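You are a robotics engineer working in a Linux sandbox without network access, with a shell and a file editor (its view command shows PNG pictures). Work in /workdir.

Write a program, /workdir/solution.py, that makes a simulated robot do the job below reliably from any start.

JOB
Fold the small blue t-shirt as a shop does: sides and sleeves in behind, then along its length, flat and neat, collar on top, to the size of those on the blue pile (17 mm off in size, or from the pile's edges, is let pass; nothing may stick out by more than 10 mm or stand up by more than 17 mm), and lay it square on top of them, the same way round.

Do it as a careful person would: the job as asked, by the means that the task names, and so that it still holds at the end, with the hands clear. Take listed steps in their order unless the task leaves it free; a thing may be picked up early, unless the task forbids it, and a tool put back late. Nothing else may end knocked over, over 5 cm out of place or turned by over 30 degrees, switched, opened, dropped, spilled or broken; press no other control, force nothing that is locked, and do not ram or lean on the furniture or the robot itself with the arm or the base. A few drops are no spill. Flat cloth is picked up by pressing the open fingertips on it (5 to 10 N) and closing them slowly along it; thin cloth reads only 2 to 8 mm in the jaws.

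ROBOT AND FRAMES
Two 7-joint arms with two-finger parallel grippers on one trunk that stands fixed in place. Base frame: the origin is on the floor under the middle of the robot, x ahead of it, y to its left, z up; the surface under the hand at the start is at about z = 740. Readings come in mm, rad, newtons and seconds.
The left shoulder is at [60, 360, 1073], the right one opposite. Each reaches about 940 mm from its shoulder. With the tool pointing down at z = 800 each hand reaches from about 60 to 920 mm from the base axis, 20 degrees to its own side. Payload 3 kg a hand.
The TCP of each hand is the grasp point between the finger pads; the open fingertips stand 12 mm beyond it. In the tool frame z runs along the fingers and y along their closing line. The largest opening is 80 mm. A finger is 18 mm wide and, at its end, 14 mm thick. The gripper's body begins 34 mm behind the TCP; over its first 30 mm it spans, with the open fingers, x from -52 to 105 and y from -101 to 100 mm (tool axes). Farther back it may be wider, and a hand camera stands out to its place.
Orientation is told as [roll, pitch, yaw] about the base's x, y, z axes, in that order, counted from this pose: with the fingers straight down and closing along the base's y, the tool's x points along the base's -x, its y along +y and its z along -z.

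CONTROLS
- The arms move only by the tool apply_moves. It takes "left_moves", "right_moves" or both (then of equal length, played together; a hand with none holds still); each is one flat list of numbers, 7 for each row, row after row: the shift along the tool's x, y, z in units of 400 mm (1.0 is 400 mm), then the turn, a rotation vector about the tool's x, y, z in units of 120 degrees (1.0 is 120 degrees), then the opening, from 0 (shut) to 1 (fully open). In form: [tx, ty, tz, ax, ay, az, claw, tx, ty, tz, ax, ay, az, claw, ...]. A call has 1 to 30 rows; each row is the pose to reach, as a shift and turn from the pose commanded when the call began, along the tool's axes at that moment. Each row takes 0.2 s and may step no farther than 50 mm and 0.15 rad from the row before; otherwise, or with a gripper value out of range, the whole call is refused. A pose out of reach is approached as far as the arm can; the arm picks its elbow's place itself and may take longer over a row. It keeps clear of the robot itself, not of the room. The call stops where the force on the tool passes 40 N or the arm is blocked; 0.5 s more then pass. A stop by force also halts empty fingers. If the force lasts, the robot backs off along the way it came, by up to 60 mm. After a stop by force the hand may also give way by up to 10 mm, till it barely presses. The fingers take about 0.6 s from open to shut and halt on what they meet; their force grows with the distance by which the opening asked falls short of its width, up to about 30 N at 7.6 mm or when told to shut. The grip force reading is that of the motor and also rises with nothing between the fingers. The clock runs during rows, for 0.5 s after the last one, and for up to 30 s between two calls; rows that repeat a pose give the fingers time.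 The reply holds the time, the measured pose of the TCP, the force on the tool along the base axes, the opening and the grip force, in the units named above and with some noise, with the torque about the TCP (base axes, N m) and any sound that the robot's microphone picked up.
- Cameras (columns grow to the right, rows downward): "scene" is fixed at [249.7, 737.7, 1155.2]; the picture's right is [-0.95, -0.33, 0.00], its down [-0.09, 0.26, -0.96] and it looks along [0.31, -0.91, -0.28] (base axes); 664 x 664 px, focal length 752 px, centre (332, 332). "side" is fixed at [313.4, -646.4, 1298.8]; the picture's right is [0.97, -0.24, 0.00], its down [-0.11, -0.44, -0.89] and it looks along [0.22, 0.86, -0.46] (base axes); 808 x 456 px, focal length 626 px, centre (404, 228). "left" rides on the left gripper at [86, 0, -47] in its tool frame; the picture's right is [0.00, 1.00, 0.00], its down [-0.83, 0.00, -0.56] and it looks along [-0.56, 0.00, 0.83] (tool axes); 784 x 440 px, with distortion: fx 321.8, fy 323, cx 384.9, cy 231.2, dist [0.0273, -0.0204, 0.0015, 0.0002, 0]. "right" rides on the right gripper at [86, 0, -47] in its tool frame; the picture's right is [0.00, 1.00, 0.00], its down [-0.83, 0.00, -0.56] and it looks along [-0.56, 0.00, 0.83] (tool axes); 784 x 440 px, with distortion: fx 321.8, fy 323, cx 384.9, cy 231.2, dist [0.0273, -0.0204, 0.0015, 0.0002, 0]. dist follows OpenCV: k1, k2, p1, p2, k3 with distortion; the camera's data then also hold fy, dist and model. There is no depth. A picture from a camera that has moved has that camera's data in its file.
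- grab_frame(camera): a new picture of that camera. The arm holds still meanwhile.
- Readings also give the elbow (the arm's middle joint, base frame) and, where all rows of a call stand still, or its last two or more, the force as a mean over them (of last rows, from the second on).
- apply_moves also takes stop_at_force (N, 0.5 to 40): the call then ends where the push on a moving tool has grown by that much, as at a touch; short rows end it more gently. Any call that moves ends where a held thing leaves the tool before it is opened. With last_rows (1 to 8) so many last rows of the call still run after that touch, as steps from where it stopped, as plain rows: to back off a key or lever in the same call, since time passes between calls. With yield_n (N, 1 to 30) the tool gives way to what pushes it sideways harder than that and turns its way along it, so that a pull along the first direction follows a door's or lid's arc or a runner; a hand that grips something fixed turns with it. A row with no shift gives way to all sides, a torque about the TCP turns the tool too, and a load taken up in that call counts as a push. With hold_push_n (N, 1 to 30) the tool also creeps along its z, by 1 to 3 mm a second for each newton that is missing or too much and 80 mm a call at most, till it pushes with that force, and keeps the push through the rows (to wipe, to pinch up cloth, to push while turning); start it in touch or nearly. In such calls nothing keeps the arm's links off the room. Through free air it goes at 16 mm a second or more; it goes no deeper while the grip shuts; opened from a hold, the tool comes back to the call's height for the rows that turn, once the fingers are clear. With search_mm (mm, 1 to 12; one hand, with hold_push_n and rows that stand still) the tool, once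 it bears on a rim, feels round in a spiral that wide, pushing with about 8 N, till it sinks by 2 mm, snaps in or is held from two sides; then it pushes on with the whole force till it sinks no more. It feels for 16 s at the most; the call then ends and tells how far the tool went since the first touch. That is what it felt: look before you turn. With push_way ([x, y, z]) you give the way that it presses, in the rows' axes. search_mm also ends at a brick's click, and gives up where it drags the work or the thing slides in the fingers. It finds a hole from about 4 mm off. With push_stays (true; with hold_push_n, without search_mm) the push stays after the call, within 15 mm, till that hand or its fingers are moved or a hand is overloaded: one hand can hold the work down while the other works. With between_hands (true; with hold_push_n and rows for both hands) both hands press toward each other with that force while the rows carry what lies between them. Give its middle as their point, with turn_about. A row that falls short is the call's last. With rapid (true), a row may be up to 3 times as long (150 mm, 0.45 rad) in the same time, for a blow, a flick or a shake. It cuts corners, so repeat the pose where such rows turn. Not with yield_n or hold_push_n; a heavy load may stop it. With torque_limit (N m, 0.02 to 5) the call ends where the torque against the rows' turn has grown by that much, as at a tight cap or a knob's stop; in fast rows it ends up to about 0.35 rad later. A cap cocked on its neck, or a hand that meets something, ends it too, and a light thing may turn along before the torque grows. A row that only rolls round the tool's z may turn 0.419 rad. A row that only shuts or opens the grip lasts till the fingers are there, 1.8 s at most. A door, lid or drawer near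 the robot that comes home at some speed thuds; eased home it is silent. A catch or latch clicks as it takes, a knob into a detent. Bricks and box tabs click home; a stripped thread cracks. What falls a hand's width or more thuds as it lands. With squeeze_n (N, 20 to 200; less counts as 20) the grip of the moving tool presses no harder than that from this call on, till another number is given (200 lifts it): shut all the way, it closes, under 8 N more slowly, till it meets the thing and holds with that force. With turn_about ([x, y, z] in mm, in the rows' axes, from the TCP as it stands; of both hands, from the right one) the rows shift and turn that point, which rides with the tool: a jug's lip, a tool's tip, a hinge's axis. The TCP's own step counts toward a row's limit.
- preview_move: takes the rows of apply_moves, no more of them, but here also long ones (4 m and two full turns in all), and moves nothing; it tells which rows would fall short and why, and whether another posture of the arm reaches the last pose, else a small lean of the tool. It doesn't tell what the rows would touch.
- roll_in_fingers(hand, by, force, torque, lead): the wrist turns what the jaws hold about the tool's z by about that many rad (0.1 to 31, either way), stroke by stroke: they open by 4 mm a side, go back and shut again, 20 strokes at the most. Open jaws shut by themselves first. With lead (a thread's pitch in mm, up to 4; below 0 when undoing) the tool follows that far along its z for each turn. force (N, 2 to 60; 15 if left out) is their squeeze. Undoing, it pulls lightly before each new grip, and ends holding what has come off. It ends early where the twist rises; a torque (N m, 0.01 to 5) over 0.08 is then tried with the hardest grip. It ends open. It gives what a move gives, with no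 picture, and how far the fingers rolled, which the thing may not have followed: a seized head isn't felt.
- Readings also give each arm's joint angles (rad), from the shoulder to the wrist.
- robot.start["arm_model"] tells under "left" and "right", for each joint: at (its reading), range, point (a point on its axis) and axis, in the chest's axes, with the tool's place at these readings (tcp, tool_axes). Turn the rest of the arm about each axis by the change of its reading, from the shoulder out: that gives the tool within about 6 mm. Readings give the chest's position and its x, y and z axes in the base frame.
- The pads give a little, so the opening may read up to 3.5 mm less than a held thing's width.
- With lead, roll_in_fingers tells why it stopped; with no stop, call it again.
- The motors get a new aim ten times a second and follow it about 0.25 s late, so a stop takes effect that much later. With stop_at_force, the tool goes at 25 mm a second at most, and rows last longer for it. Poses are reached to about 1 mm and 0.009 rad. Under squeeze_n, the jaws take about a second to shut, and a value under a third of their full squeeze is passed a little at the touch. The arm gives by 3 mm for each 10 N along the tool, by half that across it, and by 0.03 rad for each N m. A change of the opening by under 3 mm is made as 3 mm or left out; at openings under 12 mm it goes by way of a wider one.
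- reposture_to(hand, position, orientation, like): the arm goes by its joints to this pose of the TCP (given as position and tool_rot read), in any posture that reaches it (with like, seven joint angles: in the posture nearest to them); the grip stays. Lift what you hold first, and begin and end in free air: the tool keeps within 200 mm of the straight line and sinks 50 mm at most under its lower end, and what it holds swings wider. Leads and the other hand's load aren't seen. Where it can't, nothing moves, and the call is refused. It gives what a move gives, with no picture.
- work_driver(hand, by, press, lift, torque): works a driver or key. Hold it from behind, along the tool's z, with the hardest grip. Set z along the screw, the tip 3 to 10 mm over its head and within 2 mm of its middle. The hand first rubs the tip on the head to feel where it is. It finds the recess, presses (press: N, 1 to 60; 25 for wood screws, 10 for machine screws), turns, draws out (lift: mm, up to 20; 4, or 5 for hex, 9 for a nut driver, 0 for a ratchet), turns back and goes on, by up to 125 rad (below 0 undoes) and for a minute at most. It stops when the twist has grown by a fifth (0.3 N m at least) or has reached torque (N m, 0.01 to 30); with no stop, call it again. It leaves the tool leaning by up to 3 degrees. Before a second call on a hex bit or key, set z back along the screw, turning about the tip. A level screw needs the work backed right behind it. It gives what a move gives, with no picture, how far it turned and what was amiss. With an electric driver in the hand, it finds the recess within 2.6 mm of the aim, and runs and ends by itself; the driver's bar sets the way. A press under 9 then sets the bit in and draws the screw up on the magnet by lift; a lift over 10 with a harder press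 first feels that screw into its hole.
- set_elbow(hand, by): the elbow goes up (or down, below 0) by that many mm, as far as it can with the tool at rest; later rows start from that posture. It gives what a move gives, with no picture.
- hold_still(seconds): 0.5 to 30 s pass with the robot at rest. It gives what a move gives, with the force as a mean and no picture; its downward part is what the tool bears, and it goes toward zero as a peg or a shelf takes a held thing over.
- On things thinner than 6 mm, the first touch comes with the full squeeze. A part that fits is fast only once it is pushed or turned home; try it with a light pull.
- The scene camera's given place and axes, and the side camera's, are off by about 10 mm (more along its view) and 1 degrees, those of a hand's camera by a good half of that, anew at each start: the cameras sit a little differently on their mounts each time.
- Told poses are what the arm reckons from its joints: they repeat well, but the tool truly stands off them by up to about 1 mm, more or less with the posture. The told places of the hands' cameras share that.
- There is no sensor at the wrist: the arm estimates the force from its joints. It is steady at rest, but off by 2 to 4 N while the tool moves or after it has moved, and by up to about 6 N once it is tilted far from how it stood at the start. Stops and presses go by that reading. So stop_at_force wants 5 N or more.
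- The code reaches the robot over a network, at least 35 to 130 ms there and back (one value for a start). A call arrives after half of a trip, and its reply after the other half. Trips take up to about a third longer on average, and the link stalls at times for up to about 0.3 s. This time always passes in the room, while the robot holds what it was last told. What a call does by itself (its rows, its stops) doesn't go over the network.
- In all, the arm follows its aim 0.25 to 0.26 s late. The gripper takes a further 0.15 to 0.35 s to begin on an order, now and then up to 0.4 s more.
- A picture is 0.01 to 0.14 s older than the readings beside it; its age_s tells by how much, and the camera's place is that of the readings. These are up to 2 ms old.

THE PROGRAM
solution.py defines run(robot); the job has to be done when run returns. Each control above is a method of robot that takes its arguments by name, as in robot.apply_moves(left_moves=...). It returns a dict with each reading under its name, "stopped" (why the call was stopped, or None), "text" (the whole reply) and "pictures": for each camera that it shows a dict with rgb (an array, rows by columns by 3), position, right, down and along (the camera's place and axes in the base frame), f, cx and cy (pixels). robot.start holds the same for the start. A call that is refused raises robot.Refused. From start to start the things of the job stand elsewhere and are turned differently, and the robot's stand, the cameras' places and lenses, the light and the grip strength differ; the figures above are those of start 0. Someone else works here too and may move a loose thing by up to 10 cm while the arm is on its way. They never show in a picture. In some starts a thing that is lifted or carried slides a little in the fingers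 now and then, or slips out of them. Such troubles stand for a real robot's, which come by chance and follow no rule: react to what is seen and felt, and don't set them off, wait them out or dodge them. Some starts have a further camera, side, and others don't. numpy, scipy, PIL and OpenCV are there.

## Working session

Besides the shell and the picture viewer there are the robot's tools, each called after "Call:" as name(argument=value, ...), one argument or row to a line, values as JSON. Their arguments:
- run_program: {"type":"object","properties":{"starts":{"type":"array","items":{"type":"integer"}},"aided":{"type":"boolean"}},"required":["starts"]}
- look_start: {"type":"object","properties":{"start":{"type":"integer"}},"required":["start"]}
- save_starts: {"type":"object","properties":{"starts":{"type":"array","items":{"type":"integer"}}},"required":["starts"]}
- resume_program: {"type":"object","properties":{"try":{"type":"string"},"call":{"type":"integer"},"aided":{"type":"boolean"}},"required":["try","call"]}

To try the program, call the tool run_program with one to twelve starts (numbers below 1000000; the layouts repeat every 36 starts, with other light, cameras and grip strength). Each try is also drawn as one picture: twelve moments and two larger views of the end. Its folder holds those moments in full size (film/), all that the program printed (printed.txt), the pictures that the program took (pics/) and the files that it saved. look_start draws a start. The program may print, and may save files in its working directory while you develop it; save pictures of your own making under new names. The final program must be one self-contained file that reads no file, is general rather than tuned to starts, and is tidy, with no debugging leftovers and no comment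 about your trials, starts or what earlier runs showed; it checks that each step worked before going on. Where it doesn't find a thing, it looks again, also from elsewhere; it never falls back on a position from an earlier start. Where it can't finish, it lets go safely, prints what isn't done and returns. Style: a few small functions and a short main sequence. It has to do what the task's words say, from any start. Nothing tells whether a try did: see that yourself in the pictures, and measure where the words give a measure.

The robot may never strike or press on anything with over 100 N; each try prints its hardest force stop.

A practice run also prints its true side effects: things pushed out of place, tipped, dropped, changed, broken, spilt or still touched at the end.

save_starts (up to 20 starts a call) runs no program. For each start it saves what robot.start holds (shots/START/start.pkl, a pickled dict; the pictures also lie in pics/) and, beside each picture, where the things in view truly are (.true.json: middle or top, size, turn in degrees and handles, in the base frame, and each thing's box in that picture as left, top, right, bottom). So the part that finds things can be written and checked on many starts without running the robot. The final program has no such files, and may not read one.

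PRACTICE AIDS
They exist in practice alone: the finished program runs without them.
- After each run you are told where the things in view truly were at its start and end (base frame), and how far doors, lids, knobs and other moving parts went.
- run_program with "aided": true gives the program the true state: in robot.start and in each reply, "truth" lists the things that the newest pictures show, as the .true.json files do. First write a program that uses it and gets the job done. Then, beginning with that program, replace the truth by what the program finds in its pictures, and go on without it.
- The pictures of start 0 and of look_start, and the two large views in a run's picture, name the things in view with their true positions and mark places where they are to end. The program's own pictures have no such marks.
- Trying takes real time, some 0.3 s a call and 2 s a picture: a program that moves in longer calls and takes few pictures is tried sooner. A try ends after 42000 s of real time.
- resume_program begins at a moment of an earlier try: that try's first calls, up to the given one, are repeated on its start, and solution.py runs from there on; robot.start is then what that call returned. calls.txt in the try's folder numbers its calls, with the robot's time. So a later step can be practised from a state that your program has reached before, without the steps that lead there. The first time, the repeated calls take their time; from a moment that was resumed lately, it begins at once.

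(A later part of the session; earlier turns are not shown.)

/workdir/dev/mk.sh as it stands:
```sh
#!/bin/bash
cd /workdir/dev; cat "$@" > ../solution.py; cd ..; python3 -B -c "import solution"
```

View /workdir/dev/m.png

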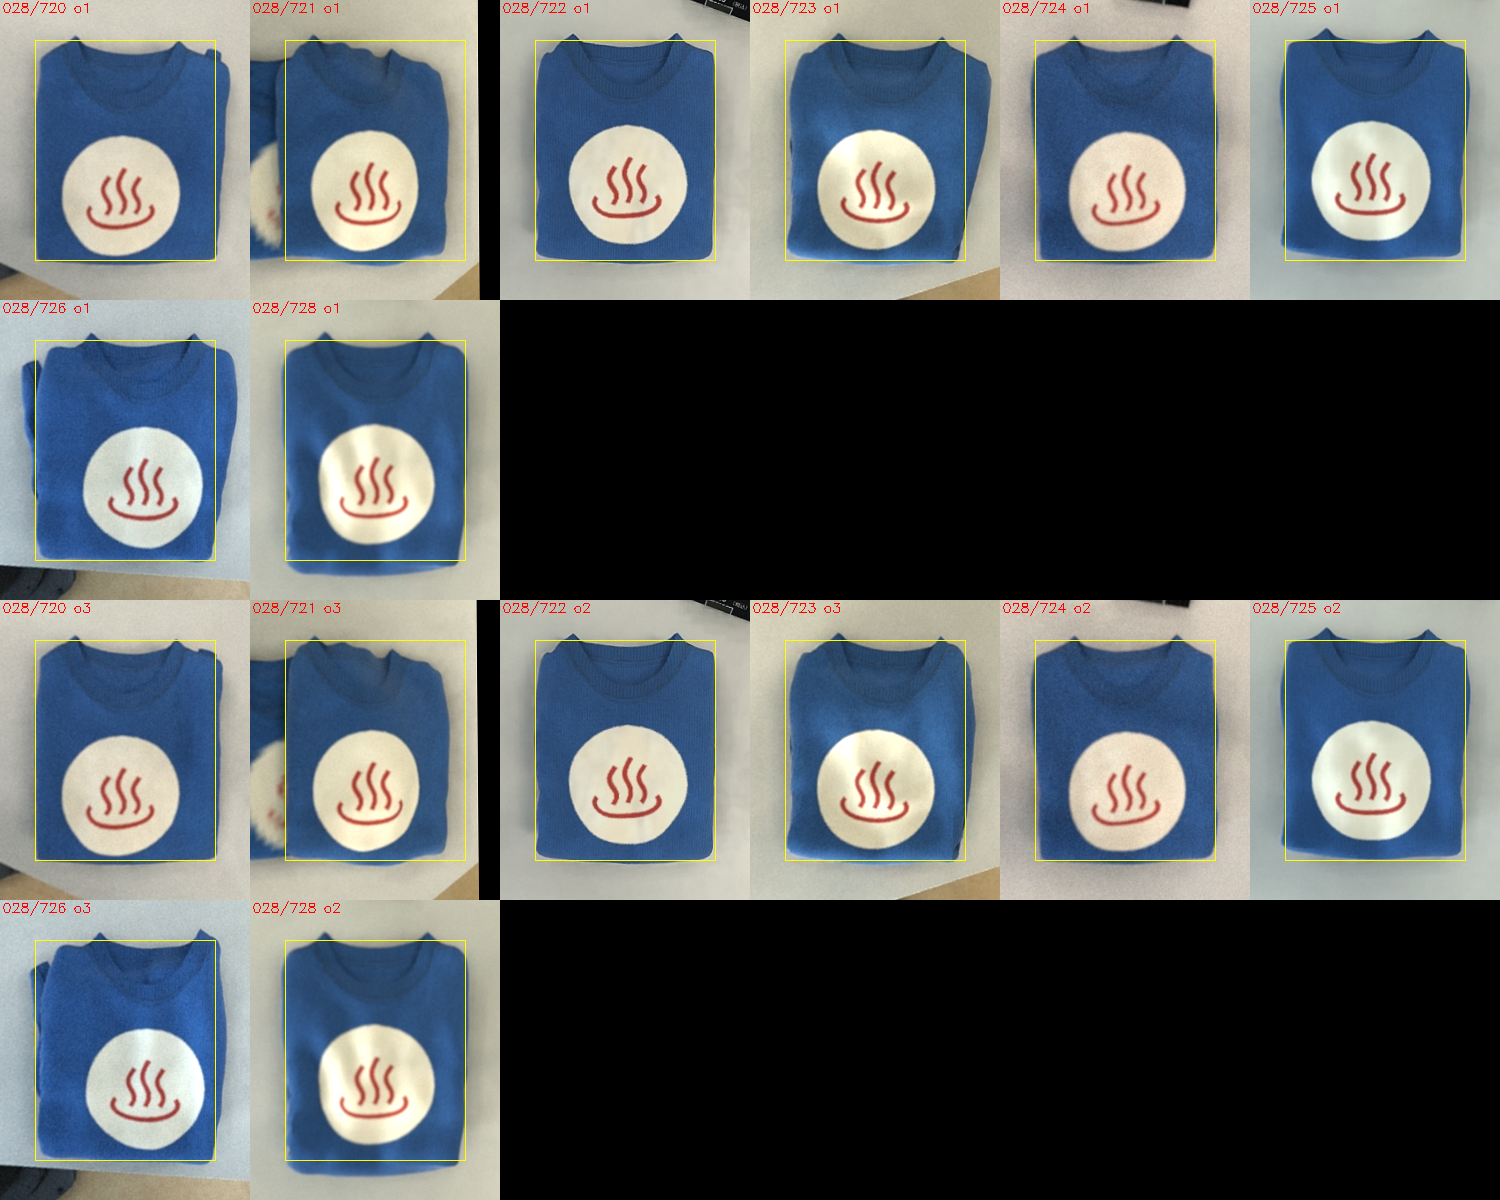

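```bash
cd /workdir/dev/f; cat mk.sh; cat a.py
```

```text
#!/bin/bash
cd /workdir/dev/f; cat "$@" > ../../solution.py; cd ../..; python3 -B -c "import solution"; rm -f log.txt
"""Folds the flat blue t-shirt as a shop does and lays it on the blue pile.

Each fold is pinched up on its line by both hands, so that the part beyond the line hangs down and
is laid in behind. The fold along the length is laid straight on the pile and patted flat there.
Lengths are in mm and angles in degrees.
"""
import copy

import cv2
import numpy as np
from scipy import ndimage
from scipy.optimize import least_squares
from scipy.spatial.transform import Rotation

HANDS = ("left", "right")
SIDE = {"left": 1, "right": -1}
UP = np.array([0.0, 0.0, 1.0])
TABLE = 740.0

# The robot
TOOL_DOWN = np.diag([-1.0, 1.0, -1.0])
TIP = 12.0
SHOULDER = {hand: np.array([60.0, 360.0 * SIDE[hand], 1073.0]) for hand in HANDS}
NEAREST, FARTHEST = 215.0, 708.0  # from shoulder to wrist
REST_POSTURE = [0.0, 0.1, 0.0, 2.05, 0.0, 0.95, 0.0]
ELBOW_OUT = np.array([-1, 0, 1, 0, -1, 0, 0.7])  # the way the joints go as the elbow swings outward

# The hand cameras
CAMERA_AT = np.array([86.0, 0.0, -47.0])
CAMERA_AXES = np.array([[0, 1, 0], [-0.828, 0, -0.561], [-0.561, 0, 0.828]]).T
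FINGER_ROW = 305  # the fingers hide the picture from this row on
SEARCH_SPOTS = [(525, -110), (500, -400), (520, 250), (400, -100)]
CALIBRATION_VIEWS = [  # yaw, pitch, distance, bearing in the picture (right, down)
    (-30, 22, 430, 0, -0.2), (-30, 22, 320, 0.7, -0.2), (-70, 22, 300, -0.6, -0.2),
    (-70, 34, 230, 0, -0.2), (0, -5, 240, 0, -0.1), (0, 30, 210, 0, -0.25),
    (70, 10, 260, 0.4, -0.15), (70, 24, 380, 0, -0.2)]
MAP_PITCH, MAP_REACH, MAP_SEARCH = 3.0, 115, 36  # mm a cell; cells

# The cloth
SIDE_GAPS = [48, 45, 42, 38, 32, 22, 0]  # openings through which a pinch closes
LENGTH_GAPS = [58, 55, 51, 46, 38, 26, 0]
EMPTY = 2.0  # shut fingers that read less hold nothing
GRIP_SPREAD = 45.0  # each hand holds the length fold this far from its middle
FOLDED_THICKNESS = 20.0


class Trouble(Exception):
    """A step did not work."""


# ---------------------------------------------------------------- poses and reach

def other(hand):
    return "left" if hand == "right" else "right"


def heading(yaw):
    return np.array([np.cos(np.radians(yaw)), np.sin(np.radians(yaw)), 0.0])


def bearing(direction):
    return np.degrees(np.arctan2(direction[1], direction[0]))


def tool_axes(yaw=0.0, pitch=0.0, roll=0.0):
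    return Rotation.from_euler("xyz", [roll, pitch, yaw], degrees=True).as_matrix() @ TOOL_DOWN


def crosswise(hand, yaw, tilt, roll=0.0):
    """Axes of a hand that closes along the heading, tilted inward and rolled to point ahead."""
    rolled = Rotation.from_rotvec(-roll * heading(yaw + 90), degrees=True).as_matrix()
    return rolled @ tool_axes(yaw - SIDE[hand] * 90, -tilt)


def at_tips(point, axes, gap=None):
    """The pose that has the fingertips at the point."""
    return point - TIP * axes[:, 2], axes, gap


def shifted(poses, shift, gap=None):
    return {hand: (pose[0] + shift, pose[1], gap) for hand, pose in poses.items()}


def stretch(hand, pose):
    """Distance from shoulder to wrist that a pose needs."""
    position, axes = pose[:2]
    flange = position - 207 * axes[:, 2] - SHOULDER[hand]
    lengthwise = flange @ axes[:, 2]
    return np.hypot(lengthwise, np.linalg.norm(flange - lengthwise * axes[:, 2]) - 88)


def viewpoint(hand, target, yaw, pitch, distance, right=0.0, down=-0.2):
    """A pose in reach from which the camera has the target at that distance and bearing."""
    for change in sorted(range(-32, 20, 4), key=abs):
        axes = tool_axes(yaw, pitch + change)
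        ray = axes @ CAMERA_AXES @ np.array([right, down, 1.0])
        pose = target - distance * ray / np.linalg.norm(ray) - axes @ CAMERA_AT, axes, 80.0
        if NEAREST + 60 < stretch(hand, pose) < FARTHEST - 20:
            return pose
    return None


def rows(start, *path):
    """The rows of apply_moves that lead from the start through the poses of the path."""
    origin, frame, _ = start
    return [float(value) for position, axes, gap in path for value in (
        *(frame.T @ (position - origin) / 400),
        *(Rotation.from_matrix(frame.T @ axes).as_rotvec(degrees=True) / 120),
        np.clip(gap / 80, 0, 1))]


class Arms:
    """Moves the hands through stations; a station gives (position, axes, gap) for each hand."""

    def __init__(self, robot):
        self.robot, self.state = robot, robot.start
        self.gap = {hand: self.width(hand) for hand in HANDS}
        self.picked_at = None

    def pose(self, hand):
        position = np.array(self.state[hand + "_position"], float)
        return position, tool_axes(*np.degrees(self.state[hand + "_tool_rot"])[::-1]), self.gap[hand]

    def poses(self):
        return {hand: self.pose(hand) for hand in HANDS}

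    def width(self, hand):
        return self.state[hand + "_gripper_width"]

    def call(self, control, **arguments):
        try:
            self.state = getattr(self.robot, control)(**arguments)
        except self.robot.Refused as refusal:
            raise Trouble(f"a move was refused ({refusal})") from refusal

    def paths(self, stations, step, turn):
        """Splits the way through the stations into rows; None keeps a part of a pose as it is."""
        paths = {hand: [self.pose(hand)] for hand in stations[0]}
        for station in stations:
            legs = []
            for hand, path in paths.items():
                start = path[-1]
                goal = [old if new is None else new for new, old in zip(station[hand], start)]
                spin = Rotation.from_matrix(start[1].T @ goal[1]).as_rotvec()
                legs.append((path, start, goal[0] - start[0], spin, goal[2] - start[2]))
            count = int(np.ceil(max(max(1, np.linalg.norm(shift) / step, np.linalg.norm(spin) / turn)
                                    for _, _, shift, spin, _ in legs)))
            for path, (position, axes, gap), shift, spin, opening in legs:
                path += [(position + s * shift, axes @ Rotation.from_rotvec(s * spin).as_matrix(),
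                          gap + s * opening) for s in np.arange(1, count + 1) / count]
        return paths

    def move(self, *stations, step=45.0, turn=0.14, rest=1, **options):
        paths = {hand: path + path[-1:] * rest for hand, path in self.paths(stations, step, turn).items()}
        for first in range(0, max(map(len, paths.values())) - 1, 30):
            part = {hand: path[first:first + 31] for hand, path in paths.items()}
            self.call("apply_moves", **{hand + "_moves": rows(*part[hand]) for hand in part}, **options)
            self.gap.update({hand: part[hand][-1][2] for hand in part})
            if self.state["stopped"]:
                raise Trouble(f"a move was stopped ({self.state['stopped']})")
            if max(np.linalg.norm(self.pose(hand)[0] - part[hand][-1][0]) for hand in part) > 20:
                raise Trouble("a hand did not get where it was sent")

    def carry(self, *stations, **options):
        """Moves with the cloth in both hands and checks that it still is."""
        self.move(*stations, **options)
        if min(map(self.width, HANDS)) < EMPTY:
            raise Trouble("the cloth slipped out of the fingers")

    def reposture(self, hand, pose, like):
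        orientation = Rotation.from_matrix(pose[1] @ TOOL_DOWN).as_euler("xyz")
        self.call("reposture_to", hand=hand, position=pose[0].tolist(), orientation=orientation.tolist(), like=like)

    def swing_elbow_out(self, hand):
        """Makes room for the other arm; the hand stays where it is."""
        joints = np.array(self.state[hand + "_joint angles"])
        self.reposture(hand, self.pose(hand), (joints + (1.1 - joints[2]) * ELBOW_OUT).tolist())

    def park(self, *hands):
        """Takes the hands up and aside, and sets a wound-up arm right again."""
        aside = {hand: (np.array([600.0, 470.0 * SIDE[hand], 1030.0]), tool_axes(), 80.0) for hand in hands}
        arrived = succeeds(self.move, aside)
        for hand in hands:
            joints = self.state[hand + "_joint angles"]
            if not arrived or abs(joints[0]) + abs(joints[2]) > 1.6:
                self.reposture(hand, aside[hand], REST_POSTURE)

    def withdraw(self):
        """Puts back what the hands hold, lets go and gets clear."""
        if self.picked_at:
            away = max(np.linalg.norm(self.pose(hand)[0] - self.picked_at[hand][0]) for hand in HANDS)
            succeeds(self.move, *[shifted(self.picked_at, z * UP) for z in (min(away, 150), 6)], step=25)
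            succeeds(self.move, dict.fromkeys(HANDS, (None, None, 30.0)), rest=2)
            self.picked_at = None
        low = {hand: pose for hand, pose in self.poses().items() if pose[0][2] < TABLE + 200}
        if low:
            succeeds(self.move, shifted(low, 130 * UP), step=25)
        succeeds(self.park, *HANDS)


def succeeds(action, *arguments, **options):
    try:
        action(*arguments, **options)
    except Trouble:
        return False
    return True


# ---------------------------------------------------------------- seeing

def white_balance(rgb):
    """Gains that turn the brightest part of a picture, which is the table, to a fixed pale grey."""
    brightness = rgb.sum(axis=2)
    return 145 / np.median(rgb[brightness >= np.percentile(brightness, 80)], axis=0)


def contours(mask):
    return cv2.findContours(mask.astype(np.uint8), cv2.RETR_EXTERNAL, cv2.CHAIN_APPROX_NONE)[0]


def centre_and_area(points):
    mean = points.mean(0)
    moments = cv2.moments((points - mean)[:, :2].astype(np.float32))
    return mean + np.array([moments["m10"], moments["m01"], 0]) / moments["m00"], moments["m00"]


def square_yaw(outline, guess):
    """The heading, within 45 degrees of the guess, to which most of the outline is parallel or square."""
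    slopes = bearing((np.roll(outline, len(outline) // 12, axis=0) - outline).T)

    def deviations(yaw, window):
        off = (slopes - yaw + 45) % 90 - 45
        return off[abs(off) < window]

    yaw = max(guess + np.arange(-44, 45), key=lambda yaw: np.sum(4 - abs(deviations(yaw, 4))))
    return yaw + np.median(deviations(yaw, 8))


def grid(reach):
    """Level shifts to the cells of a square map that reaches so many cells from its middle."""
    steps = MAP_PITCH * np.arange(-reach, reach + 1)
    return np.dstack(np.meshgrid(steps, steps, [0.0]))


class Shot:
    """A picture of a hand camera, with the pose from which it was taken."""

    def __init__(self, picture, gains, mount_error):
        self.told = np.array(picture["position"]), np.array([picture[k] for k in ("right", "down", "along")]).T
        self.lens = np.array([[picture["f"], 0, picture["cx"]],
                              [0, picture.get("fy", picture["f"]), picture["cy"]], [0, 0, 1]])
        self.distortion = np.array(picture.get("dist", np.zeros(5)), float)
        self.correct(mount_error)
        red, _, blue = cv2.split(cv2.GaussianBlur(picture["rgb"] * gains, (0, 0), 0.8))
        self.blue = (blue - red) / (blue + red + 20) > 0.19

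    def correct(self, mount_error):
        position, axes = self.told
        self.position = position + axes @ mount_error[:3]
        self.axes = axes @ Rotation.from_rotvec(mount_error[3:], degrees=True).as_matrix()

    def inside(self, pixels):
        return ((pixels > 0) & (pixels < (self.blue.shape[1] - 1, FINGER_ROW))).all(axis=1)

    def on_plane(self, pixels, z):
        flat = cv2.undistortPoints(pixels.astype(float)[:, None], self.lens, self.distortion)[:, 0]
        rays = np.c_[flat, np.ones(len(flat))] @ self.axes.T
        return self.position + rays * ((z - self.position[2]) / np.minimum(rays[:, 2], -1e-3))[:, None]

    def blue_at(self, points):
        """1 at the points that are seen blue, -1 at those seen otherwise, 0 at those not seen well."""
        rays = points - self.position
        local = rays @ self.axes
        seen = np.flatnonzero((np.hypot(*rays[:, :2].T) < -1.6 * rays[:, 2])
                              & (np.hypot(*local[:, :2].T) < 1.5 * local[:, 2]))
        result = np.zeros(len(points), np.float32)
        if len(seen):
            pixels = cv2.projectPoints(local[seen], np.zeros(3), np.zeros(3), self.lens, self.distortion)[0][:, 0]
            columns, rows = np.round(pixels[self.inside(pixels)]).astype(int).T
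            result[seen[self.inside(pixels)]] = 2 * self.blue[rows, columns] - 1
        return result

    def shirts(self):
        """Outline of each blue patch that holds a pale print, and of that print, in pixels."""
        solid = np.zeros(self.blue.shape, np.uint8)
        cv2.drawContours(solid, contours(self.blue), -1, 1, cv2.FILLED)
        cores, count = ndimage.label(ndimage.distance_transform_edt(solid) > 9)
        nearest = ndimage.distance_transform_edt(cores == 0, return_distances=False, return_indices=True)
        owner = cores[tuple(nearest)]
        found = []
        for index in range(1, count + 1):
            line = max(contours(self.blue & (owner == index)), key=cv2.contourArea)
            patch = cv2.fillPoly(np.zeros_like(solid), [line], 1)
            hull = cv2.fillPoly(np.zeros_like(solid), [cv2.convexHull(line)], 1)
            pale = ndimage.binary_opening(hull & ~self.blue, iterations=3)
            depth = ndimage.distance_transform_edt(pale)
            if depth.max() > 15:
                parts = ndimage.label(pale)[0]
                disc = parts == parts.flat[depth.argmax()]
                found.append((contours(patch | disc)[0][:, 0], contours(ndimage.binary_dilation(disc))[0][:, 0]))
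        return found


class Shirt:
    """A shirt seen from above: u runs from its print toward its collar, v to its left."""

    def __init__(self, shot, outline, disc, z, yaw=None):
        self.eye, self.whole = shot.position, shot.inside(outline).all()
        outline, disc = shot.on_plane(outline, z), shot.on_plane(disc, z)
        self.origin, disc_area = centre_and_area(disc)
        middle, area = centre_and_area(outline)
        self.folded = area < 5 * disc_area
        to_collar = middle - self.origin if self.folded else self.origin - middle
        self.yaw = square_yaw(outline, bearing(to_collar) if yaw is None else yaw)
        self.outline, self.disc = self.own(outline), self.own(disc)
        self.u, self.v = self.outline.T

    def moved(self, shift, turn=0):
        twin = copy.copy(self)
        twin.origin, twin.yaw = self.origin + shift, self.yaw + turn
        return twin

    def own(self, points):
        return (points - self.origin) @ np.array([heading(self.yaw), heading(self.yaw + 90)]).T

    def point(self, u, v):
        return self.origin + u * heading(self.yaw) + v * heading(self.yaw + 90)

    def middle(self):
        return self.point(*(self.outline.min(0) + self.outline.max(0)) / 2)

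    def side(self, sign, u, span=15):
        """v of the left (1) or right (-1) edge near u."""
        return edge(self.v[(abs(self.u - u) < span) & (sign * self.v > 0)])

    def end(self, sign, v, span=10):
        """u of the collar (1) or the lower (-1) edge near v."""
        return edge(self.u[(abs(self.v - v) < span) & (sign * self.u > 0)])

    def box(self):
        """Middle, length and width of a shirt whose sides are folded in."""
        low, high = self.end(-1, 0, 50), self.u.max()
        places = (low + high) / 2 + np.arange(-60, 61, 30)
        left, right = (np.mean([self.side(sign, u) for u in places]) for sign in (1, -1))
        return self.point((low + high) / 2, (left + right) / 2), high - low, left - right

    def pattern(self, turn):
        """A map of the edges of the shirt and its print: above 0 on their blue side, below on the other."""
        rotation = np.array([heading(self.yaw + turn), heading(self.yaw + turn + 90)])[:, :2]
        lines = [np.round(line @ rotation / MAP_PITCH + MAP_REACH).astype(np.int32) for line in (self.outline, self.disc)]
        shape = cv2.fillPoly(np.zeros((2 * MAP_REACH + 1,) * 2, np.float32), lines, 1)
        return cv2.GaussianBlur(shape, (0, 0), 1) - cv2.GaussianBlur(shape, (0, 0), 4)


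def edge(values):
    if not len(values):
        raise Trouble("an edge of a shirt is not where it should be")
    return np.median(values)


class Eyes:
    """Finds the shirts with the hand cameras."""

    def __init__(self, arms):
        self.arms = arms
        self.gains = {hand: white_balance(arms.robot.start["pictures"][hand]["rgb"]) for hand in HANDS}
        self.mount_error = {hand: np.zeros(6) for hand in HANDS}

    def shoot(self, hand):
        picture = self.arms.robot.grab_frame(camera=hand)["pictures"][hand]
        return Shot(picture, self.gains[hand], self.mount_error[hand])

    def look(self, hand, pose):
        """The picture from that pose, or from as near to it as the hand gets."""
        if pose is not None:
            succeeds(self.arms.move, {hand: pose}, rest=2)
        return self.shoot(hand)

    def view(self, folded, spot, yaw, distance, sideways=False):
        """The folded or the spread shirt that is seen nearest to the spot, from above it; None if none is."""
        hand = "left" if spot[1] > 20 else "right"
        self.arms.park(other(hand))
        facing = (yaw or 0) - 90 * SIDE[hand] * sideways
        shot = self.look(hand, viewpoint(hand, spot, facing, 18, distance, 0, -0.22))
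        seen = [Shirt(shot, outline, disc, spot[2], yaw) for outline, disc in shot.shirts()]
        return min((shirt for shirt in seen if shirt.folded == folded), default=None,
                   key=lambda shirt: np.linalg.norm(shirt.middle() - spot))

    def search(self, folded, z):
        for x, y in SEARCH_SPOTS:
            shirt = self.view(folded, np.array([x, y, z]), None, 650)
            if shirt and not shirt.whole:
                shirt = self.view(folded, shirt.middle(), None, 650)
            if shirt and shirt.whole:
                return shirt
        raise Trouble(f"the {'pile' if folded else 'spread shirt'} is not to be seen")

    def see(self, shirt, distance, sideways=False):
        """The same shirt, seen anew and whole."""
        spot = shirt.middle()
        for farther in (1.0, 1.1, 1.25):
            found = self.view(shirt.folded, spot, shirt.yaw, farther * distance, sideways)
            if found and found.whole:
                return found
            spot = (found or self.search(shirt.folded, spot[2])).middle()
        raise Trouble("a shirt is not to be seen whole")

    def follow(self, shirt):
        """The shirt itself if the hands, where they are, see it in its place; else a copy at its new place."""
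        points, shifts = shirt.origin + grid(MAP_REACH + MAP_SEARCH), grid(MAP_SEARCH)
        seen = sum(self.shoot(hand).blue_at(points.reshape(-1, 3)) for hand in HANDS).reshape(points.shape[:2])
        turns, distances = np.arange(-24, 25, 2), np.linalg.norm(shifts, axis=2)
        scores = np.array([cv2.matchTemplate(seen, shirt.pattern(turn), cv2.TM_CCORR) for turn in turns])
        scores[:, distances > MAP_PITCH * MAP_SEARCH] = 0
        if scores[abs(turns) <= 2][:, distances < 11].max() >= 0.88 * scores.max():
            return shirt
        turn, row, column = np.unravel_index(scores.argmax(), scores.shape)
        return shirt.moved(shifts[row, column], turns[turn])

    def calibrate(self, hand, spot):
        """Finds how a camera sits on its mount from views of the print at the spot; gives the print's place."""
        self.arms.park(other(hand))
        ahead, inward = bearing(spot - SHOULDER[hand]), -SIDE[hand]
        seen = []
        for yaw, pitch, distance, right, down in CALIBRATION_VIEWS:
            pose = viewpoint(hand, spot, ahead + inward * yaw, pitch, distance, inward * right, down)
            if pose is not None:
                shot = self.look(hand, pose)
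                seen += [(shot, disc) for _, disc in shot.shirts() if shot.inside(disc).all()
                         and np.linalg.norm(shot.on_plane(disc, spot[2]).mean(0) - spot) < 120]

        def misfit(x):
            mount_error, place, print_radius = x[:6], x[6:9], x[9]
            terms = [mount_error[:3] / 8, mount_error[3:] / 0.7, [(place[2] - spot[2]) / 20]]
            for shot, disc in seen:
                shot.correct(mount_error)
                centre, area = centre_and_area(shot.on_plane(disc, place[2]))
                blur = 1.2 * np.linalg.norm(shot.position - centre) / shot.lens[0, 0]
                terms += [(centre - place)[:2] / 0.5, [(np.sqrt(area / np.pi) - blur - print_radius) / 0.25]]
            return np.concatenate(terms)

        def slopes(x):
            return np.array([(misfit(x + step) - misfit(x - step)) / 0.04 for step in 0.02 * np.eye(10)]).T

        if len(seen) < 5:
            raise Trouble("the shirt's print is not seen often enough to set the cameras by it")
        fit = least_squares(misfit, np.r_[np.zeros(6), spot, 60.0], slopes, loss="soft_l1", f_scale=2.0)
        if abs(fit.fun[7:]).max() > 5:
            raise Trouble("the views of the shirt's print do not agree")
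        self.mount_error[hand] = fit.x[:6]
        return fit.x[6:9]
```

```bash
cd /workdir/dev/f; cat b.py
```

```text
# ---------------------------------------------------------------- the steps

def find_shirt(eyes):
    """Finds the spread shirt and sets both cameras by its print."""
    spot = eyes.search(False, TABLE + 4).origin
    for hand in ("right", "left"):
        spot = eyes.calibrate(hand, spot)
    return eyes.search(False, spot[2])


def find_pile(eyes):
    """Finds the top shirt of the pile; views of its print from either side give its height."""
    pile = eyes.search(True, TABLE + 38)
    views = [eyes.view(True, pile.point(20, v), pile.yaw, 430, sideways=True) for v in (90, -90)]
    if None in views:
        raise Trouble("the pile is not to be seen from both sides")
    first, second = ((view.origin - view.eye) / (view.origin - view.eye)[2] for view in views)
    apart, parallax = views[1].origin - views[0].origin, first - second
    rise = apart @ parallax / (parallax @ parallax)
    if np.linalg.norm(apart - rise * parallax) > 8 or not TABLE < pile.origin[2] + rise < TABLE + 100:
        raise Trouble("the two views of the pile do not agree")
    return eyes.see(pile.moved((rise - 5) * UP), 340, sideways=True)  # the outline lies a little below the print


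def pinch(eyes, shirt, grips, gaps, drift=np.zeros(3)):
    """Presses the open fingertips on the cloth and closes them along it; gives the hands' poses then.

    The hand of the first grip goes ahead and makes room for the other.
    """
    arms, first = eyes.arms, next(iter(grips))
    touch = {hand: at_tips(point + 9 * abs(axes[2, 0]) * UP, axes) for hand, (point, axes) in grips.items()}
    above = shifted(touch, 130 * UP, gaps[0])
    arms.park(other(first))
    arms.move({first: above[first]})
    arms.swing_elbow_out(first)
    arms.move(above, shifted(touch, 70 * UP))
    if eyes.follow(shirt) is not shirt:
        raise Trouble("the shirt was moved")
    arms.move(shifted(touch, 40 * UP), shifted(touch, 3 * UP), step=15)
    arms.move(dict.fromkeys(HANDS, (None, None, None)), rest=6, hold_push_n=7)
    arms.picked_at = arms.poses()
    arms.carry(*[shifted(arms.picked_at, drift * (gaps[0] - gap) / 2, gap) for gap in gaps[1:]], hold_push_n=7)
    return arms.poses()


def side_grips(shirt, sign, line):
    """Where the hands take a side fold: one at the shoulder, leaning as its reach needs, one at the hem."""
    out = sign * heading(shirt.yaw + 90)
    shoulder = shirt.point(shirt.end(1, sign * (line + SIDE_GAPS[0] / 2)) - 14, sign * line)
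    hem = shirt.point(shirt.end(-1, sign * line) + 18, sign * (line - 2))

    def need(hand, tilt):
        axes = tool_axes(shirt.yaw, -tilt)
        return max(stretch(hand, at_tips(shoulder + way, axes)) for way in (45 * out, 170 * UP - 155 * out))

    choices = [(hand, tilt) for tilt in (0, 10, 20) for hand in sorted(HANDS, key=lambda hand: need(hand, tilt))]
    hand, tilt = min(choices, key=lambda choice: max(need(*choice), FARTHEST))
    return {hand: (shoulder, tool_axes(shirt.yaw, -tilt)), other(hand): (hem, tool_axes(shirt.yaw))}


def fold_side(eyes, shirt, sign, half_width):
    """Folds the left (1) or the right (-1) side and its sleeve in behind, to that half width."""
    arms, shirt = eyes.arms, eyes.see(shirt, 600)
    # The side that is folded last lies lowest and spreads, so it is taken farther in and drawn farther out.
    line, drag, drift = (half_width + 3, 5, 0) if sign > 0 else (half_width - 4.5, 15, 1)
    flap = max(sign * shirt.v) - line
    if flap < 120:
        raise Trouble("a side of the shirt lies neither open nor folded")
    out, along = sign * heading(shirt.yaw + 90), heading(shirt.yaw)
    held = pinch(eyes, shirt, side_grips(shirt, sign, line), SIDE_GAPS, -drift * out)
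    taut = {hand: (position + 4 * np.sign(shirt.own(position)[0]) * along, axes) for hand, (position, axes, _) in held.items()}

    def at(outward, height, gap=None):
        return shifted(taut, outward * out + height * UP, gap)

    arms.carry(at(-15, 55), at(-0.41 * flap, 0.85 * flap), at(-0.91 * flap, flap), step=30)
    arms.carry(at(drag - 10, 14), at(drag, 5), step=25)
    arms.move(at(drag, 5, 30))
    arms.picked_at = None
    arms.move(at(drag + 25, 15), at(drag + 35, 65), step=15)
    arms.move(at(drag + 30, 120))
    shirt = eyes.see(shirt, 600)
    if abs(max(sign * shirt.v) - half_width) > 20:
        raise Trouble("a side of the shirt did not go in behind along its line")
    return shirt


def holding(middle, yaw, spread, tilt, most_roll=0, gap=None):
    """Poses that hold a fold with its middle at that point; the hands lean as far as their reach needs."""
    def pose(hand, tilt, roll):
        return at_tips(middle + SIDE[hand] * spread * heading(yaw + 90), crosswise(hand, yaw, tilt, roll), gap)

    leans = [(more, 0) for more in range(tilt, 38, 2)] + [(38, roll) for roll in range(0, most_roll + 1, 4)]
    leans += [(more, most_roll) for more in range(40, 51, 2)]
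    tilt, roll = min(leans, key=lambda lean: max(stretch("left", pose("left", *lean)), FARTHEST))
    back = max(range(0, -31, -3), key=lambda back: min(stretch("right", pose("right", tilt, back)), NEAREST))
    return {"left": pose("left", tilt, roll), "right": pose("right", tilt, back or roll / 3)}


class Laying:
    """The way by which the hanging halves are let down at the pile's far edge and drawn out to its near edge."""

    def __init__(self, pile, hanging):
        middle, length, _ = pile.box()
        self.yaw, self.hanging = pile.yaw, hanging
        self.edge = middle - (length / 2 - 2.5) * heading(pile.yaw) + 8 * UP
        self.far = length + 17
        while self.far > 100 and stretch("left", self.over()["left"]) > FARTHEST + 4:
            self.far -= 4
        self.lacking = length + 17 - self.far

    def at(self, u, height, spread=GRIP_SPREAD + 2, tilt=20, most_roll=0, gap=None):
        return holding(self.edge + u * heading(self.yaw) + height * UP, self.yaw, spread, tilt, most_roll, gap)

    def over(self, beyond=0):
        return self.at(self.far + beyond, self.hanging + 4, GRIP_SPREAD, 28, 64)

    def drawn(self, share, *hold):
        top = self.hanging - 22
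        return self.at(self.far + share * (26 - self.far), top + share * (30 - top) - 5 * np.sin(np.pi * share), *hold)

    def lay(self, arms):
        way = [self.drawn(0, GRIP_SPREAD, 28, 64), self.drawn(0.25, GRIP_SPREAD, 28, 56),
               self.drawn(0.5, GRIP_SPREAD, 20, 40), self.drawn(0.9), self.drawn(1)]
        if self.lacking > 25:
            self.swing(arms)
            del way[0]
        arms.carry(*way, step=20, turn=0.1)

    def swing(self, arms):
        """Swings the hanging ends out to a far edge that the hands do not reach."""
        def at(u, height):
            return shifted(self.over(), u * heading(self.yaw) + height * UP)

        arms.carry(at(-120, 10), step=20, rest=5)
        arms.carry(at(-70, 10), at(-20, 10), at(0, -10), at(0, -45), step=140, rest=0, rapid=True)

    def let_go(self, arms):
        arms.move(self.at(26, 24), self.at(26, 24, gap=14), self.at(15, 24, gap=36))
        arms.picked_at = None
        arms.move(self.at(0, 38), self.at(-7, 75), step=15)
        arms.move(self.at(106, 180))


def carry_over(eyes, pile, hanging):
    """Carries the hanging shirt over the pile, which it follows where two looks agree that it was moved."""
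    def look_at(pile, beyond=0):
        eyes.arms.carry(Laying(pile, hanging).over(beyond), step=35)
        return eyes.follow(pile)

    found = look_at(pile)
    if found is not pile:
        if np.linalg.norm(look_at(pile, -70).origin - found.origin) < 20:
            pile = look_at(found)
        eyes.arms.carry(Laying(pile, hanging).over(), step=25, rest=4)
    return pile


def fold_onto(eyes, shirt, pile):
    """Folds the shirt along its length and lays it on the pile; gives the pile as it then stands."""
    arms, pile = eyes.arms, eyes.see(pile, 340, sideways=True)
    shirt = eyes.see(shirt, 380, sideways=True)
    hanging = pile.box()[1] + 7.5
    if shirt.box()[1] < 1.8 * hanging:
        raise Trouble("the shirt does not lie at its full length")
    u = shirt.u.max() - hanging
    middle = shirt.point(u, (shirt.side(1, u, 40) + shirt.side(-1, u, 40)) / 2) + 2 * UP
    pinch(eyes, shirt, {hand: (middle + SIDE[hand] * GRIP_SPREAD * heading(shirt.yaw + 90),
                               crosswise(hand, shirt.yaw, 20)) for hand in ("right", "left")}, LENGTH_GAPS)
    top = np.r_[middle[:2], pile.origin[2] + hanging + 12]
    arms.carry(holding(middle + 100 * UP, shirt.yaw, GRIP_SPREAD, 20), holding(top, shirt.yaw, GRIP_SPREAD, 28), step=30)
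    pile = carry_over(eyes, pile, hanging)
    laying = Laying(pile, hanging)
    laying.lay(arms)
    laying.let_go(arms)
    return pile


def fingertips(points, yaw):
    """Stations of the right hand's shut fingertips through the points, pointing back where those are near."""
    def room(pitch):
        return min(NEAREST + 10, *(stretch("right", at_tips(point, tool_axes(yaw, pitch))) for point in points))

    axes = tool_axes(yaw, max(range(0, 31, 5), key=room))
    return [{"right": at_tips(point + 9 * abs(axes[2, 0]) * UP, axes, 0.0)} for point in points]


def touch_up(arms, stations):
    arms.park(*HANDS)
    arms.move(shifted(stations[0], 70 * UP, 0.0), *stations, shifted(stations[-1], 70 * UP), step=49)


def pat_flat(arms, pile):
    """Pats along the folds and over the middle of the shirt on the pile."""
    middle, length, width = pile.box()
    fold, rim = 17 - length / 2, width / 2 - 18
    spots = [(fold, v) for v in np.linspace(rim, -rim, 5)] + [(u, -rim) for u in np.linspace(-55, 84, 5)]
    spots += [(45, -30), (5, -30), (-20, 0), (25, 0), (5, 30), (45, 30)] + [(u, rim) for u in np.linspace(84, -55, 5)]
    stations = []
    for u, v in spots:
        point = middle + u * heading(pile.yaw) + v * heading(pile.yaw + 90) + (22 if -30 < u < 70 else 19) * UP
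        stations += fingertips([point + height * UP for height in (34, 0, 0, 34)], pile.yaw)
    touch_up(arms, stations)


def outline_on(eyes, pile):
    """The shirt that lies on the pile, with its outline given from the pile's middle, in the pile's axes."""
    top = eyes.see(pile.moved(FOLDED_THICKNESS * UP), 330, sideways=True)
    points = np.array([top.point(u, v) for u, v in top.outline])
    return top, pile.own(points) - pile.own(pile.box()[0])


def bulges(outline, half_width):
    """The places (u, v) where the side edges reach farthest beyond that half width."""
    found = []
    for u, v in sorted(outline[abs(outline[:, 1]) > half_width], key=lambda place: -abs(place[1])):
        if all(np.hypot(u - place[0], v - place[1]) > 30 for place in found):
            found.append((u, v))
    return sorted(found, key=lambda place: (place[1] > 0, place[0]))


def push_in(arms, pile, places):
    """Pushes the side edges in with the fingertips at the places (u, v), just above the pile."""
    middle, _, width = pile.box()
    stations = []
    for u, v in places:
        beside, out = middle + np.clip(u, -90, 90) * heading(pile.yaw), np.sign(v) * heading(pile.yaw + 90)
        start, end = abs(v) + 24, width / 2 + 8
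        stroke = (start, 60), (start, 13), (end + 8, 13), (end, 13), (end, 13), (start, 15), (start, 60)
        stations += fingertips([beside + far * out + high * UP for far, high in stroke], pile.yaw)
    touch_up(arms, stations)


def neaten(eyes, pile):
    """Pats the shirt flat and pushes in what bulges."""
    pat_flat(eyes.arms, pile)
    for _ in range(2):
        places = bulges(outline_on(eyes, pile)[1], pile.box()[2] / 2 + 9)
        if not places:
            break
        push_in(eyes.arms, pile, places)


def check_result(eyes, pile):
    """Checks that the shirt lies square on the pile and the same way round."""
    _, length, width = pile.box()
    top, outline = outline_on(eyes, pile)
    off = np.r_[outline.max(0), -outline.min(0)] - np.tile([length / 2 + 2, width / 2 + 2], 2)
    if abs(off).max() > 17 or top.u.max() < -top.u.min():
        raise Trouble(f"the shirt does not lie square on the pile (an edge is {abs(off).max():.0f} mm off)")


def attempt(step, eyes, *arguments, tries=3):
    """Does a step; where it does not work, gets clear and begins it anew."""
    for left in range(tries - 1, -1, -1):
        try:
            return step(eyes, *arguments)
        except Trouble as trouble:
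            print(f"{step.__name__}: {trouble}")
            eyes.arms.withdraw()
            if not left:
                raise


def run(robot):
    eyes = Eyes(Arms(robot))
    try:
        shirt = attempt(find_shirt, eyes)
        pile = attempt(find_pile, eyes)
        width = pile.box()[2] - 4
        shirt = attempt(fold_side, eyes, shirt, 1, width / 2)
        shirt = attempt(fold_side, eyes, shirt, -1, width - shirt.side(1, 20, 90))
        pile = attempt(fold_onto, eyes, shirt, pile)
        attempt(neaten, eyes, pile, tries=2)
        check_result(eyes, pile)
        print("Done: the shirt lies folded on the pile.")
    except Trouble as trouble:
        print(f"Not done: the shirt does not lie neatly folded on the pile, as {trouble}.")
    eyes.arms.withdraw()
```

```bash
cd /workdir/dev/f; cat hook.py; ls; cat ../rep.py; cat ../om.py
```

```text
# ======== dev hooks
import time, pickle, os, sys
np.set_printoptions(precision=0, suppress=True, linewidth=200)
T0 = time.time()
def log(*a):
    with open("log.txt", "a") as f: builtins_print(*a, file=f)
builtins_print = print
def print(*a): log("PRINT", *a); builtins_print(*a)
def wrap(owner, name, after):
    old = owner[name] if isinstance(owner, dict) else getattr(owner, name)
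    def new(*a, **k):
        r = old(*a, **k); after(r, *a, **k); return r
    new.__name__ = old.__name__
    owner.__setitem__(name, new) if isinstance(owner, dict) else setattr(owner, name, new)
G = globals(); ST = {"n": 0}
def show(a, tag=""):
    s = a.state
    log("%-8s #%d t=%.0f rt=%.0f" % (tag, ST["n"], s["t"], time.time() - T0), *["| %s %s w=%.1f" % (h[0], a.pose(h)[0], a.width(h)) for h in HANDS])
def after_call(r, a, control, **k):
    ST["n"] += 1; ST["arms"] = a
    extra = [l for l in a.state["text"].split("\n") if not l.startswith(("left_", "right_", "t:", "chest", "left joints", "right joints"))]
    extra = [e for e in extra if not e.startswith("stops so far")]
    if extra: log("NOTE #%d" % ST["n"], control, [e.replace("hand out of reach, approached as far as the arm can", "")[:200] for e in extra])
    if control == "reposture_to": log("REPOSTURE", k["hand"], np.round(a.state[k["hand"] + "_joint angles"], 2).tolist())
    with open("joints.txt", "a") as f: builtins_print(ST["n"], *a.state["left_joint angles"], *a.state["right_joint angles"], file=f)
wrap(Arms, "call", after_call)
_paths = Arms.paths
def paths(self, *a): ST["paths"] = _paths(self, *a); return ST["paths"]
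Arms.paths = paths
def after_move(r, a, *s, **k):
    e = {h: a.pose(h)[0] - p[-1][0] for h, p in ST["paths"].items()}
    if max(map(np.linalg.norm, e.values())) > 5 or 'feel' in sys._getframe(2).f_code.co_name: log("LAG #%d" % ST["n"], sys._getframe(2).f_code.co_name, sys._getframe(3).f_code.co_name, k, {h: v.round(1).tolist() for h, v in e.items()})
wrap(Arms, "move", after_move)
wrap(G, "find_pile", lambda p, e: log("PILEZ %.1f" % p.origin[2]))
def after_shot(r, s, picture, *_): ST["n"] += 1; s.rgb = picture["rgb"]; ST["shot"] = s
wrap(Shot, "__init__", after_shot)
def after_see(c, e, *a, **k):
    ST["eyes"] = e
    us = np.linspace(c.u.min() + 25, c.u.max() - 45, 5)
    try: log("SEE #%d" % ST["n"], "o=%s yaw=%.1f u=[%.0f %.0f] v=[%.0f %.0f]" % (c.origin, c.yaw, c.u.min(), c.u.max(), c.v.min(), c.v.max()), "L", np.array([c.side(1, u) for u in us]), "R", np.array([-c.side(-1, u) for u in us]))
    except Trouble: pass
wrap(Eyes, "see", after_see)
wrap(Eyes, "view", lambda c, e, *a, **k: (c is None or not c.whole) and log("VIEW #%d" % ST["n"], "none" if c is None else "cut", a[1], a[3]))
wrap(Eyes, "calibrate", lambda r, e, h, s: log("calib", h, e.mount_error[h].round(1).tolist(), r.round(1).tolist()))
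_match = cv2.matchTemplate; SC = []
def spy(*a): SC.append(_match(*a)); return SC[-1]
cv2.matchTemplate = spy
def after_follow(r, e, c):
    s = np.array(SC); SC.clear(); t, i, j = np.unravel_index(s.argmax(), s.shape); m = len(s) // 2; n = slice(MAP_SEARCH - 3, MAP_SEARCH + 4)
    far = s.copy(); far[:, MAP_SEARCH - 6:MAP_SEARCH + 7, MAP_SEARCH - 6:MAP_SEARCH + 7] = 0
    log("FOLLOW #%d" % ST["n"], "same" if r is c else "MOVED", "best %.0f here %.0f else %.0f at" % (s.max(), s[m - 1:m + 2, n, n].max(), far.max()), 3 * (j - MAP_SEARCH), 3 * (i - MAP_SEARCH), 2 * (t - m))
wrap(Eyes, "follow", after_follow)
wrap(G, "pinch", lambda r, e, *a: show(e.arms, "pinched"))
wrap(Laying, "lay", lambda r, l, a: show(a, "laid far=%.0f" % l.far))
def after_onto(pile, e, *a):
    ST["pile"] = pile; pickle.dump((pile.__dict__, e.mount_error), open("pile.pkl", "wb")); show(e.arms, "let go")
    m, l, w = pile.box(); log("PILE", m.round(1).tolist(), "%.1f x %.1f yaw %.1f" % (w, l, pile.yaw))
wrap(G, "fold_onto", after_onto)
def onpile(tag):
    pile, a = ST["pile"], ST["eyes"].arms; m = pile.own(pile.box()[0])
    uv = lambda p: ["%d,%d" % tuple(np.round(pile.own(q) - m)) for q in np.array(p)]
    for t in a.state.get("truth") or []:
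        if t["name"].startswith("small"): log("ONPILE", tag, "own", *uv(t["own_corners"]), "box", *uv(t["corners"]), "top", t["top_z"] - 782, "mid", t["centre"][2] - 782)
def after_outline(r, e, pile):
    o = r[1]; f = lambda s: " ".join("%.0f" % max(s * o[abs(o[:, 0] - u) < 6, 1], default=0) for u in (-95, -50, -5, 40, 80))
    log("OUTLINE #%d" % ST["n"], "L", f(1), "R", f(-1), "near %.0f far %.0f" % (o[:, 0].min(), o[:, 0].max()), "max %.0f %.0f" % (o[:, 1].max(), -o[:, 1].min())); onpile("")
    s = ST["shot"]; ST["k"] = ST.get("k", 0) + 1
    pickle.dump((pile.box()[0], pile.yaw, [dict(rgb=s.rgb, position=s.position, axes=s.axes, lens=s.lens, dist=s.distortion)]), open("o%d.pkl" % ST["k"], "wb"))
wrap(G, "outline_on", after_outline)
wrap(G, "pat_flat", lambda r, a, p: show(a, "patted"))
wrap(G, "push_in", lambda r, a, p, b: log("PUSHED #%d" % ST["n"], np.array(b).round().astype(int).tolist()))
def stereo(name):
    e, pile = ST["eyes"], ST["pile"]; spot, yaw = pile.box()[0] + 25 * UP, pile.yaw
    p, r, g = viewpoint("right", spot, yaw + 90, 22, 300, 0, -0.18)
    shots = [e.look("right", (p + du * heading(yaw) + dv * heading(yaw + 90), r, g)) for du, dv in ((-60, 0), (0, 40), (0, 0), (0, -40), (60, 0))]
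    pickle.dump((spot, yaw, [dict(rgb=s.rgb, position=s.position, axes=s.axes, lens=s.lens, dist=s.distortion) for s in shots]), open(name + ".pkl", "wb"))
def start_number(): return int(os.getcwd().split("start")[-1])
_run = run
def run(robot):
    log("start", start_number())
    _run(robot)
    if "pile" in ST: stereo("h2"); ST["eyes"].arms.withdraw()
    show(ST["arms"], "end")
a.py
a_022.py
b.py
b_022.py
hook.py
mk.sh
t_move.py
t_pile.py
import sys,glob,re,numpy as np
from clear import clearance
for d in sorted(glob.glob('/workdir/runs/'+sys.argv[1]+'*'),key=lambda d:int(d.split('start')[-1].split('_')[0])%36):
    T=open(d+'/log.txt').read(); n=int(d.split('start')[-1].split('_')[0])
    J=np.loadtxt(d+'/joints.txt',ndmin=2); c=min((clearance(r[1:8],r[8:15]),int(r[0])) for r in J)
    O=re.findall(r"OUTLINE #\d+ (.*) max (\d+ \d+)",T); top=re.findall(r"top (\d+)\.0 mid",T); W=[float(x) for l in re.findall(r"pinched.*",T) for x in re.findall(r"w=([\d.]+)",l)]
    print("%d(%d)"%(n,n%36),"cl %.0f#%d"%(c[0][0],c[1]),*re.findall(r"far=\d+",T),"w%.1f"%min(W,default=0),"first",O[0][1] if O else "-","|",O[-1][0] if O else "-","x%d"%(len(O)-1),"top","/".join(top))
    for l in T.split("\n"):
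        if l.startswith(("NOTE","VIEW")) or "MOVED" in l or (l.startswith("PRINT") and "Done:" not in l): print("     ",l[:230])
import sys,glob,os,cv2,numpy as np
from sil import ortho
ds=sorted([d for r in sys.argv[1].split(",") for d in glob.glob("/workdir/runs/"+r+"*")],key=lambda d:(d.split("_start")[0],int(d.split("start")[-1].split("_")[0])))
rows=[]
for which in sys.argv[2].split(","):
    t=[]
    for d in ds:
        fs=sorted(glob.glob(d+"/o?.pkl"))
        if not fs: continue
        f=fs[0] if which=="first" else fs[-1]
        im=ortho(f,0,796)[0]; im=np.clip(im[:,:,::-1]*210./np.percentile(im,90),0,255).astype(np.uint8)
        cv2.rectangle(im,(125-90,150-110),(125+90,150+110),(0,255,255),1); cv2.putText(im,os.path.basename(d).replace("_start","/")+" "+f[-6:-4],(2,12),0,0.45,(0,0,255),1); t.append(im)
    per=min(6,len(t))
    while len(t)%per: t.append(np.zeros_like(t[0]))
    rows+=[np.hstack(t[i:i+per]) for i in range(0,len(t),per)]
cv2.imwrite("m.png",np.vstack(rows))
```

```bash
cd /workdir/dev/f; ./mk.sh a.py b.py hook.py; wc -l ../../solution.py
```

```text
817 ../../solution.py
```

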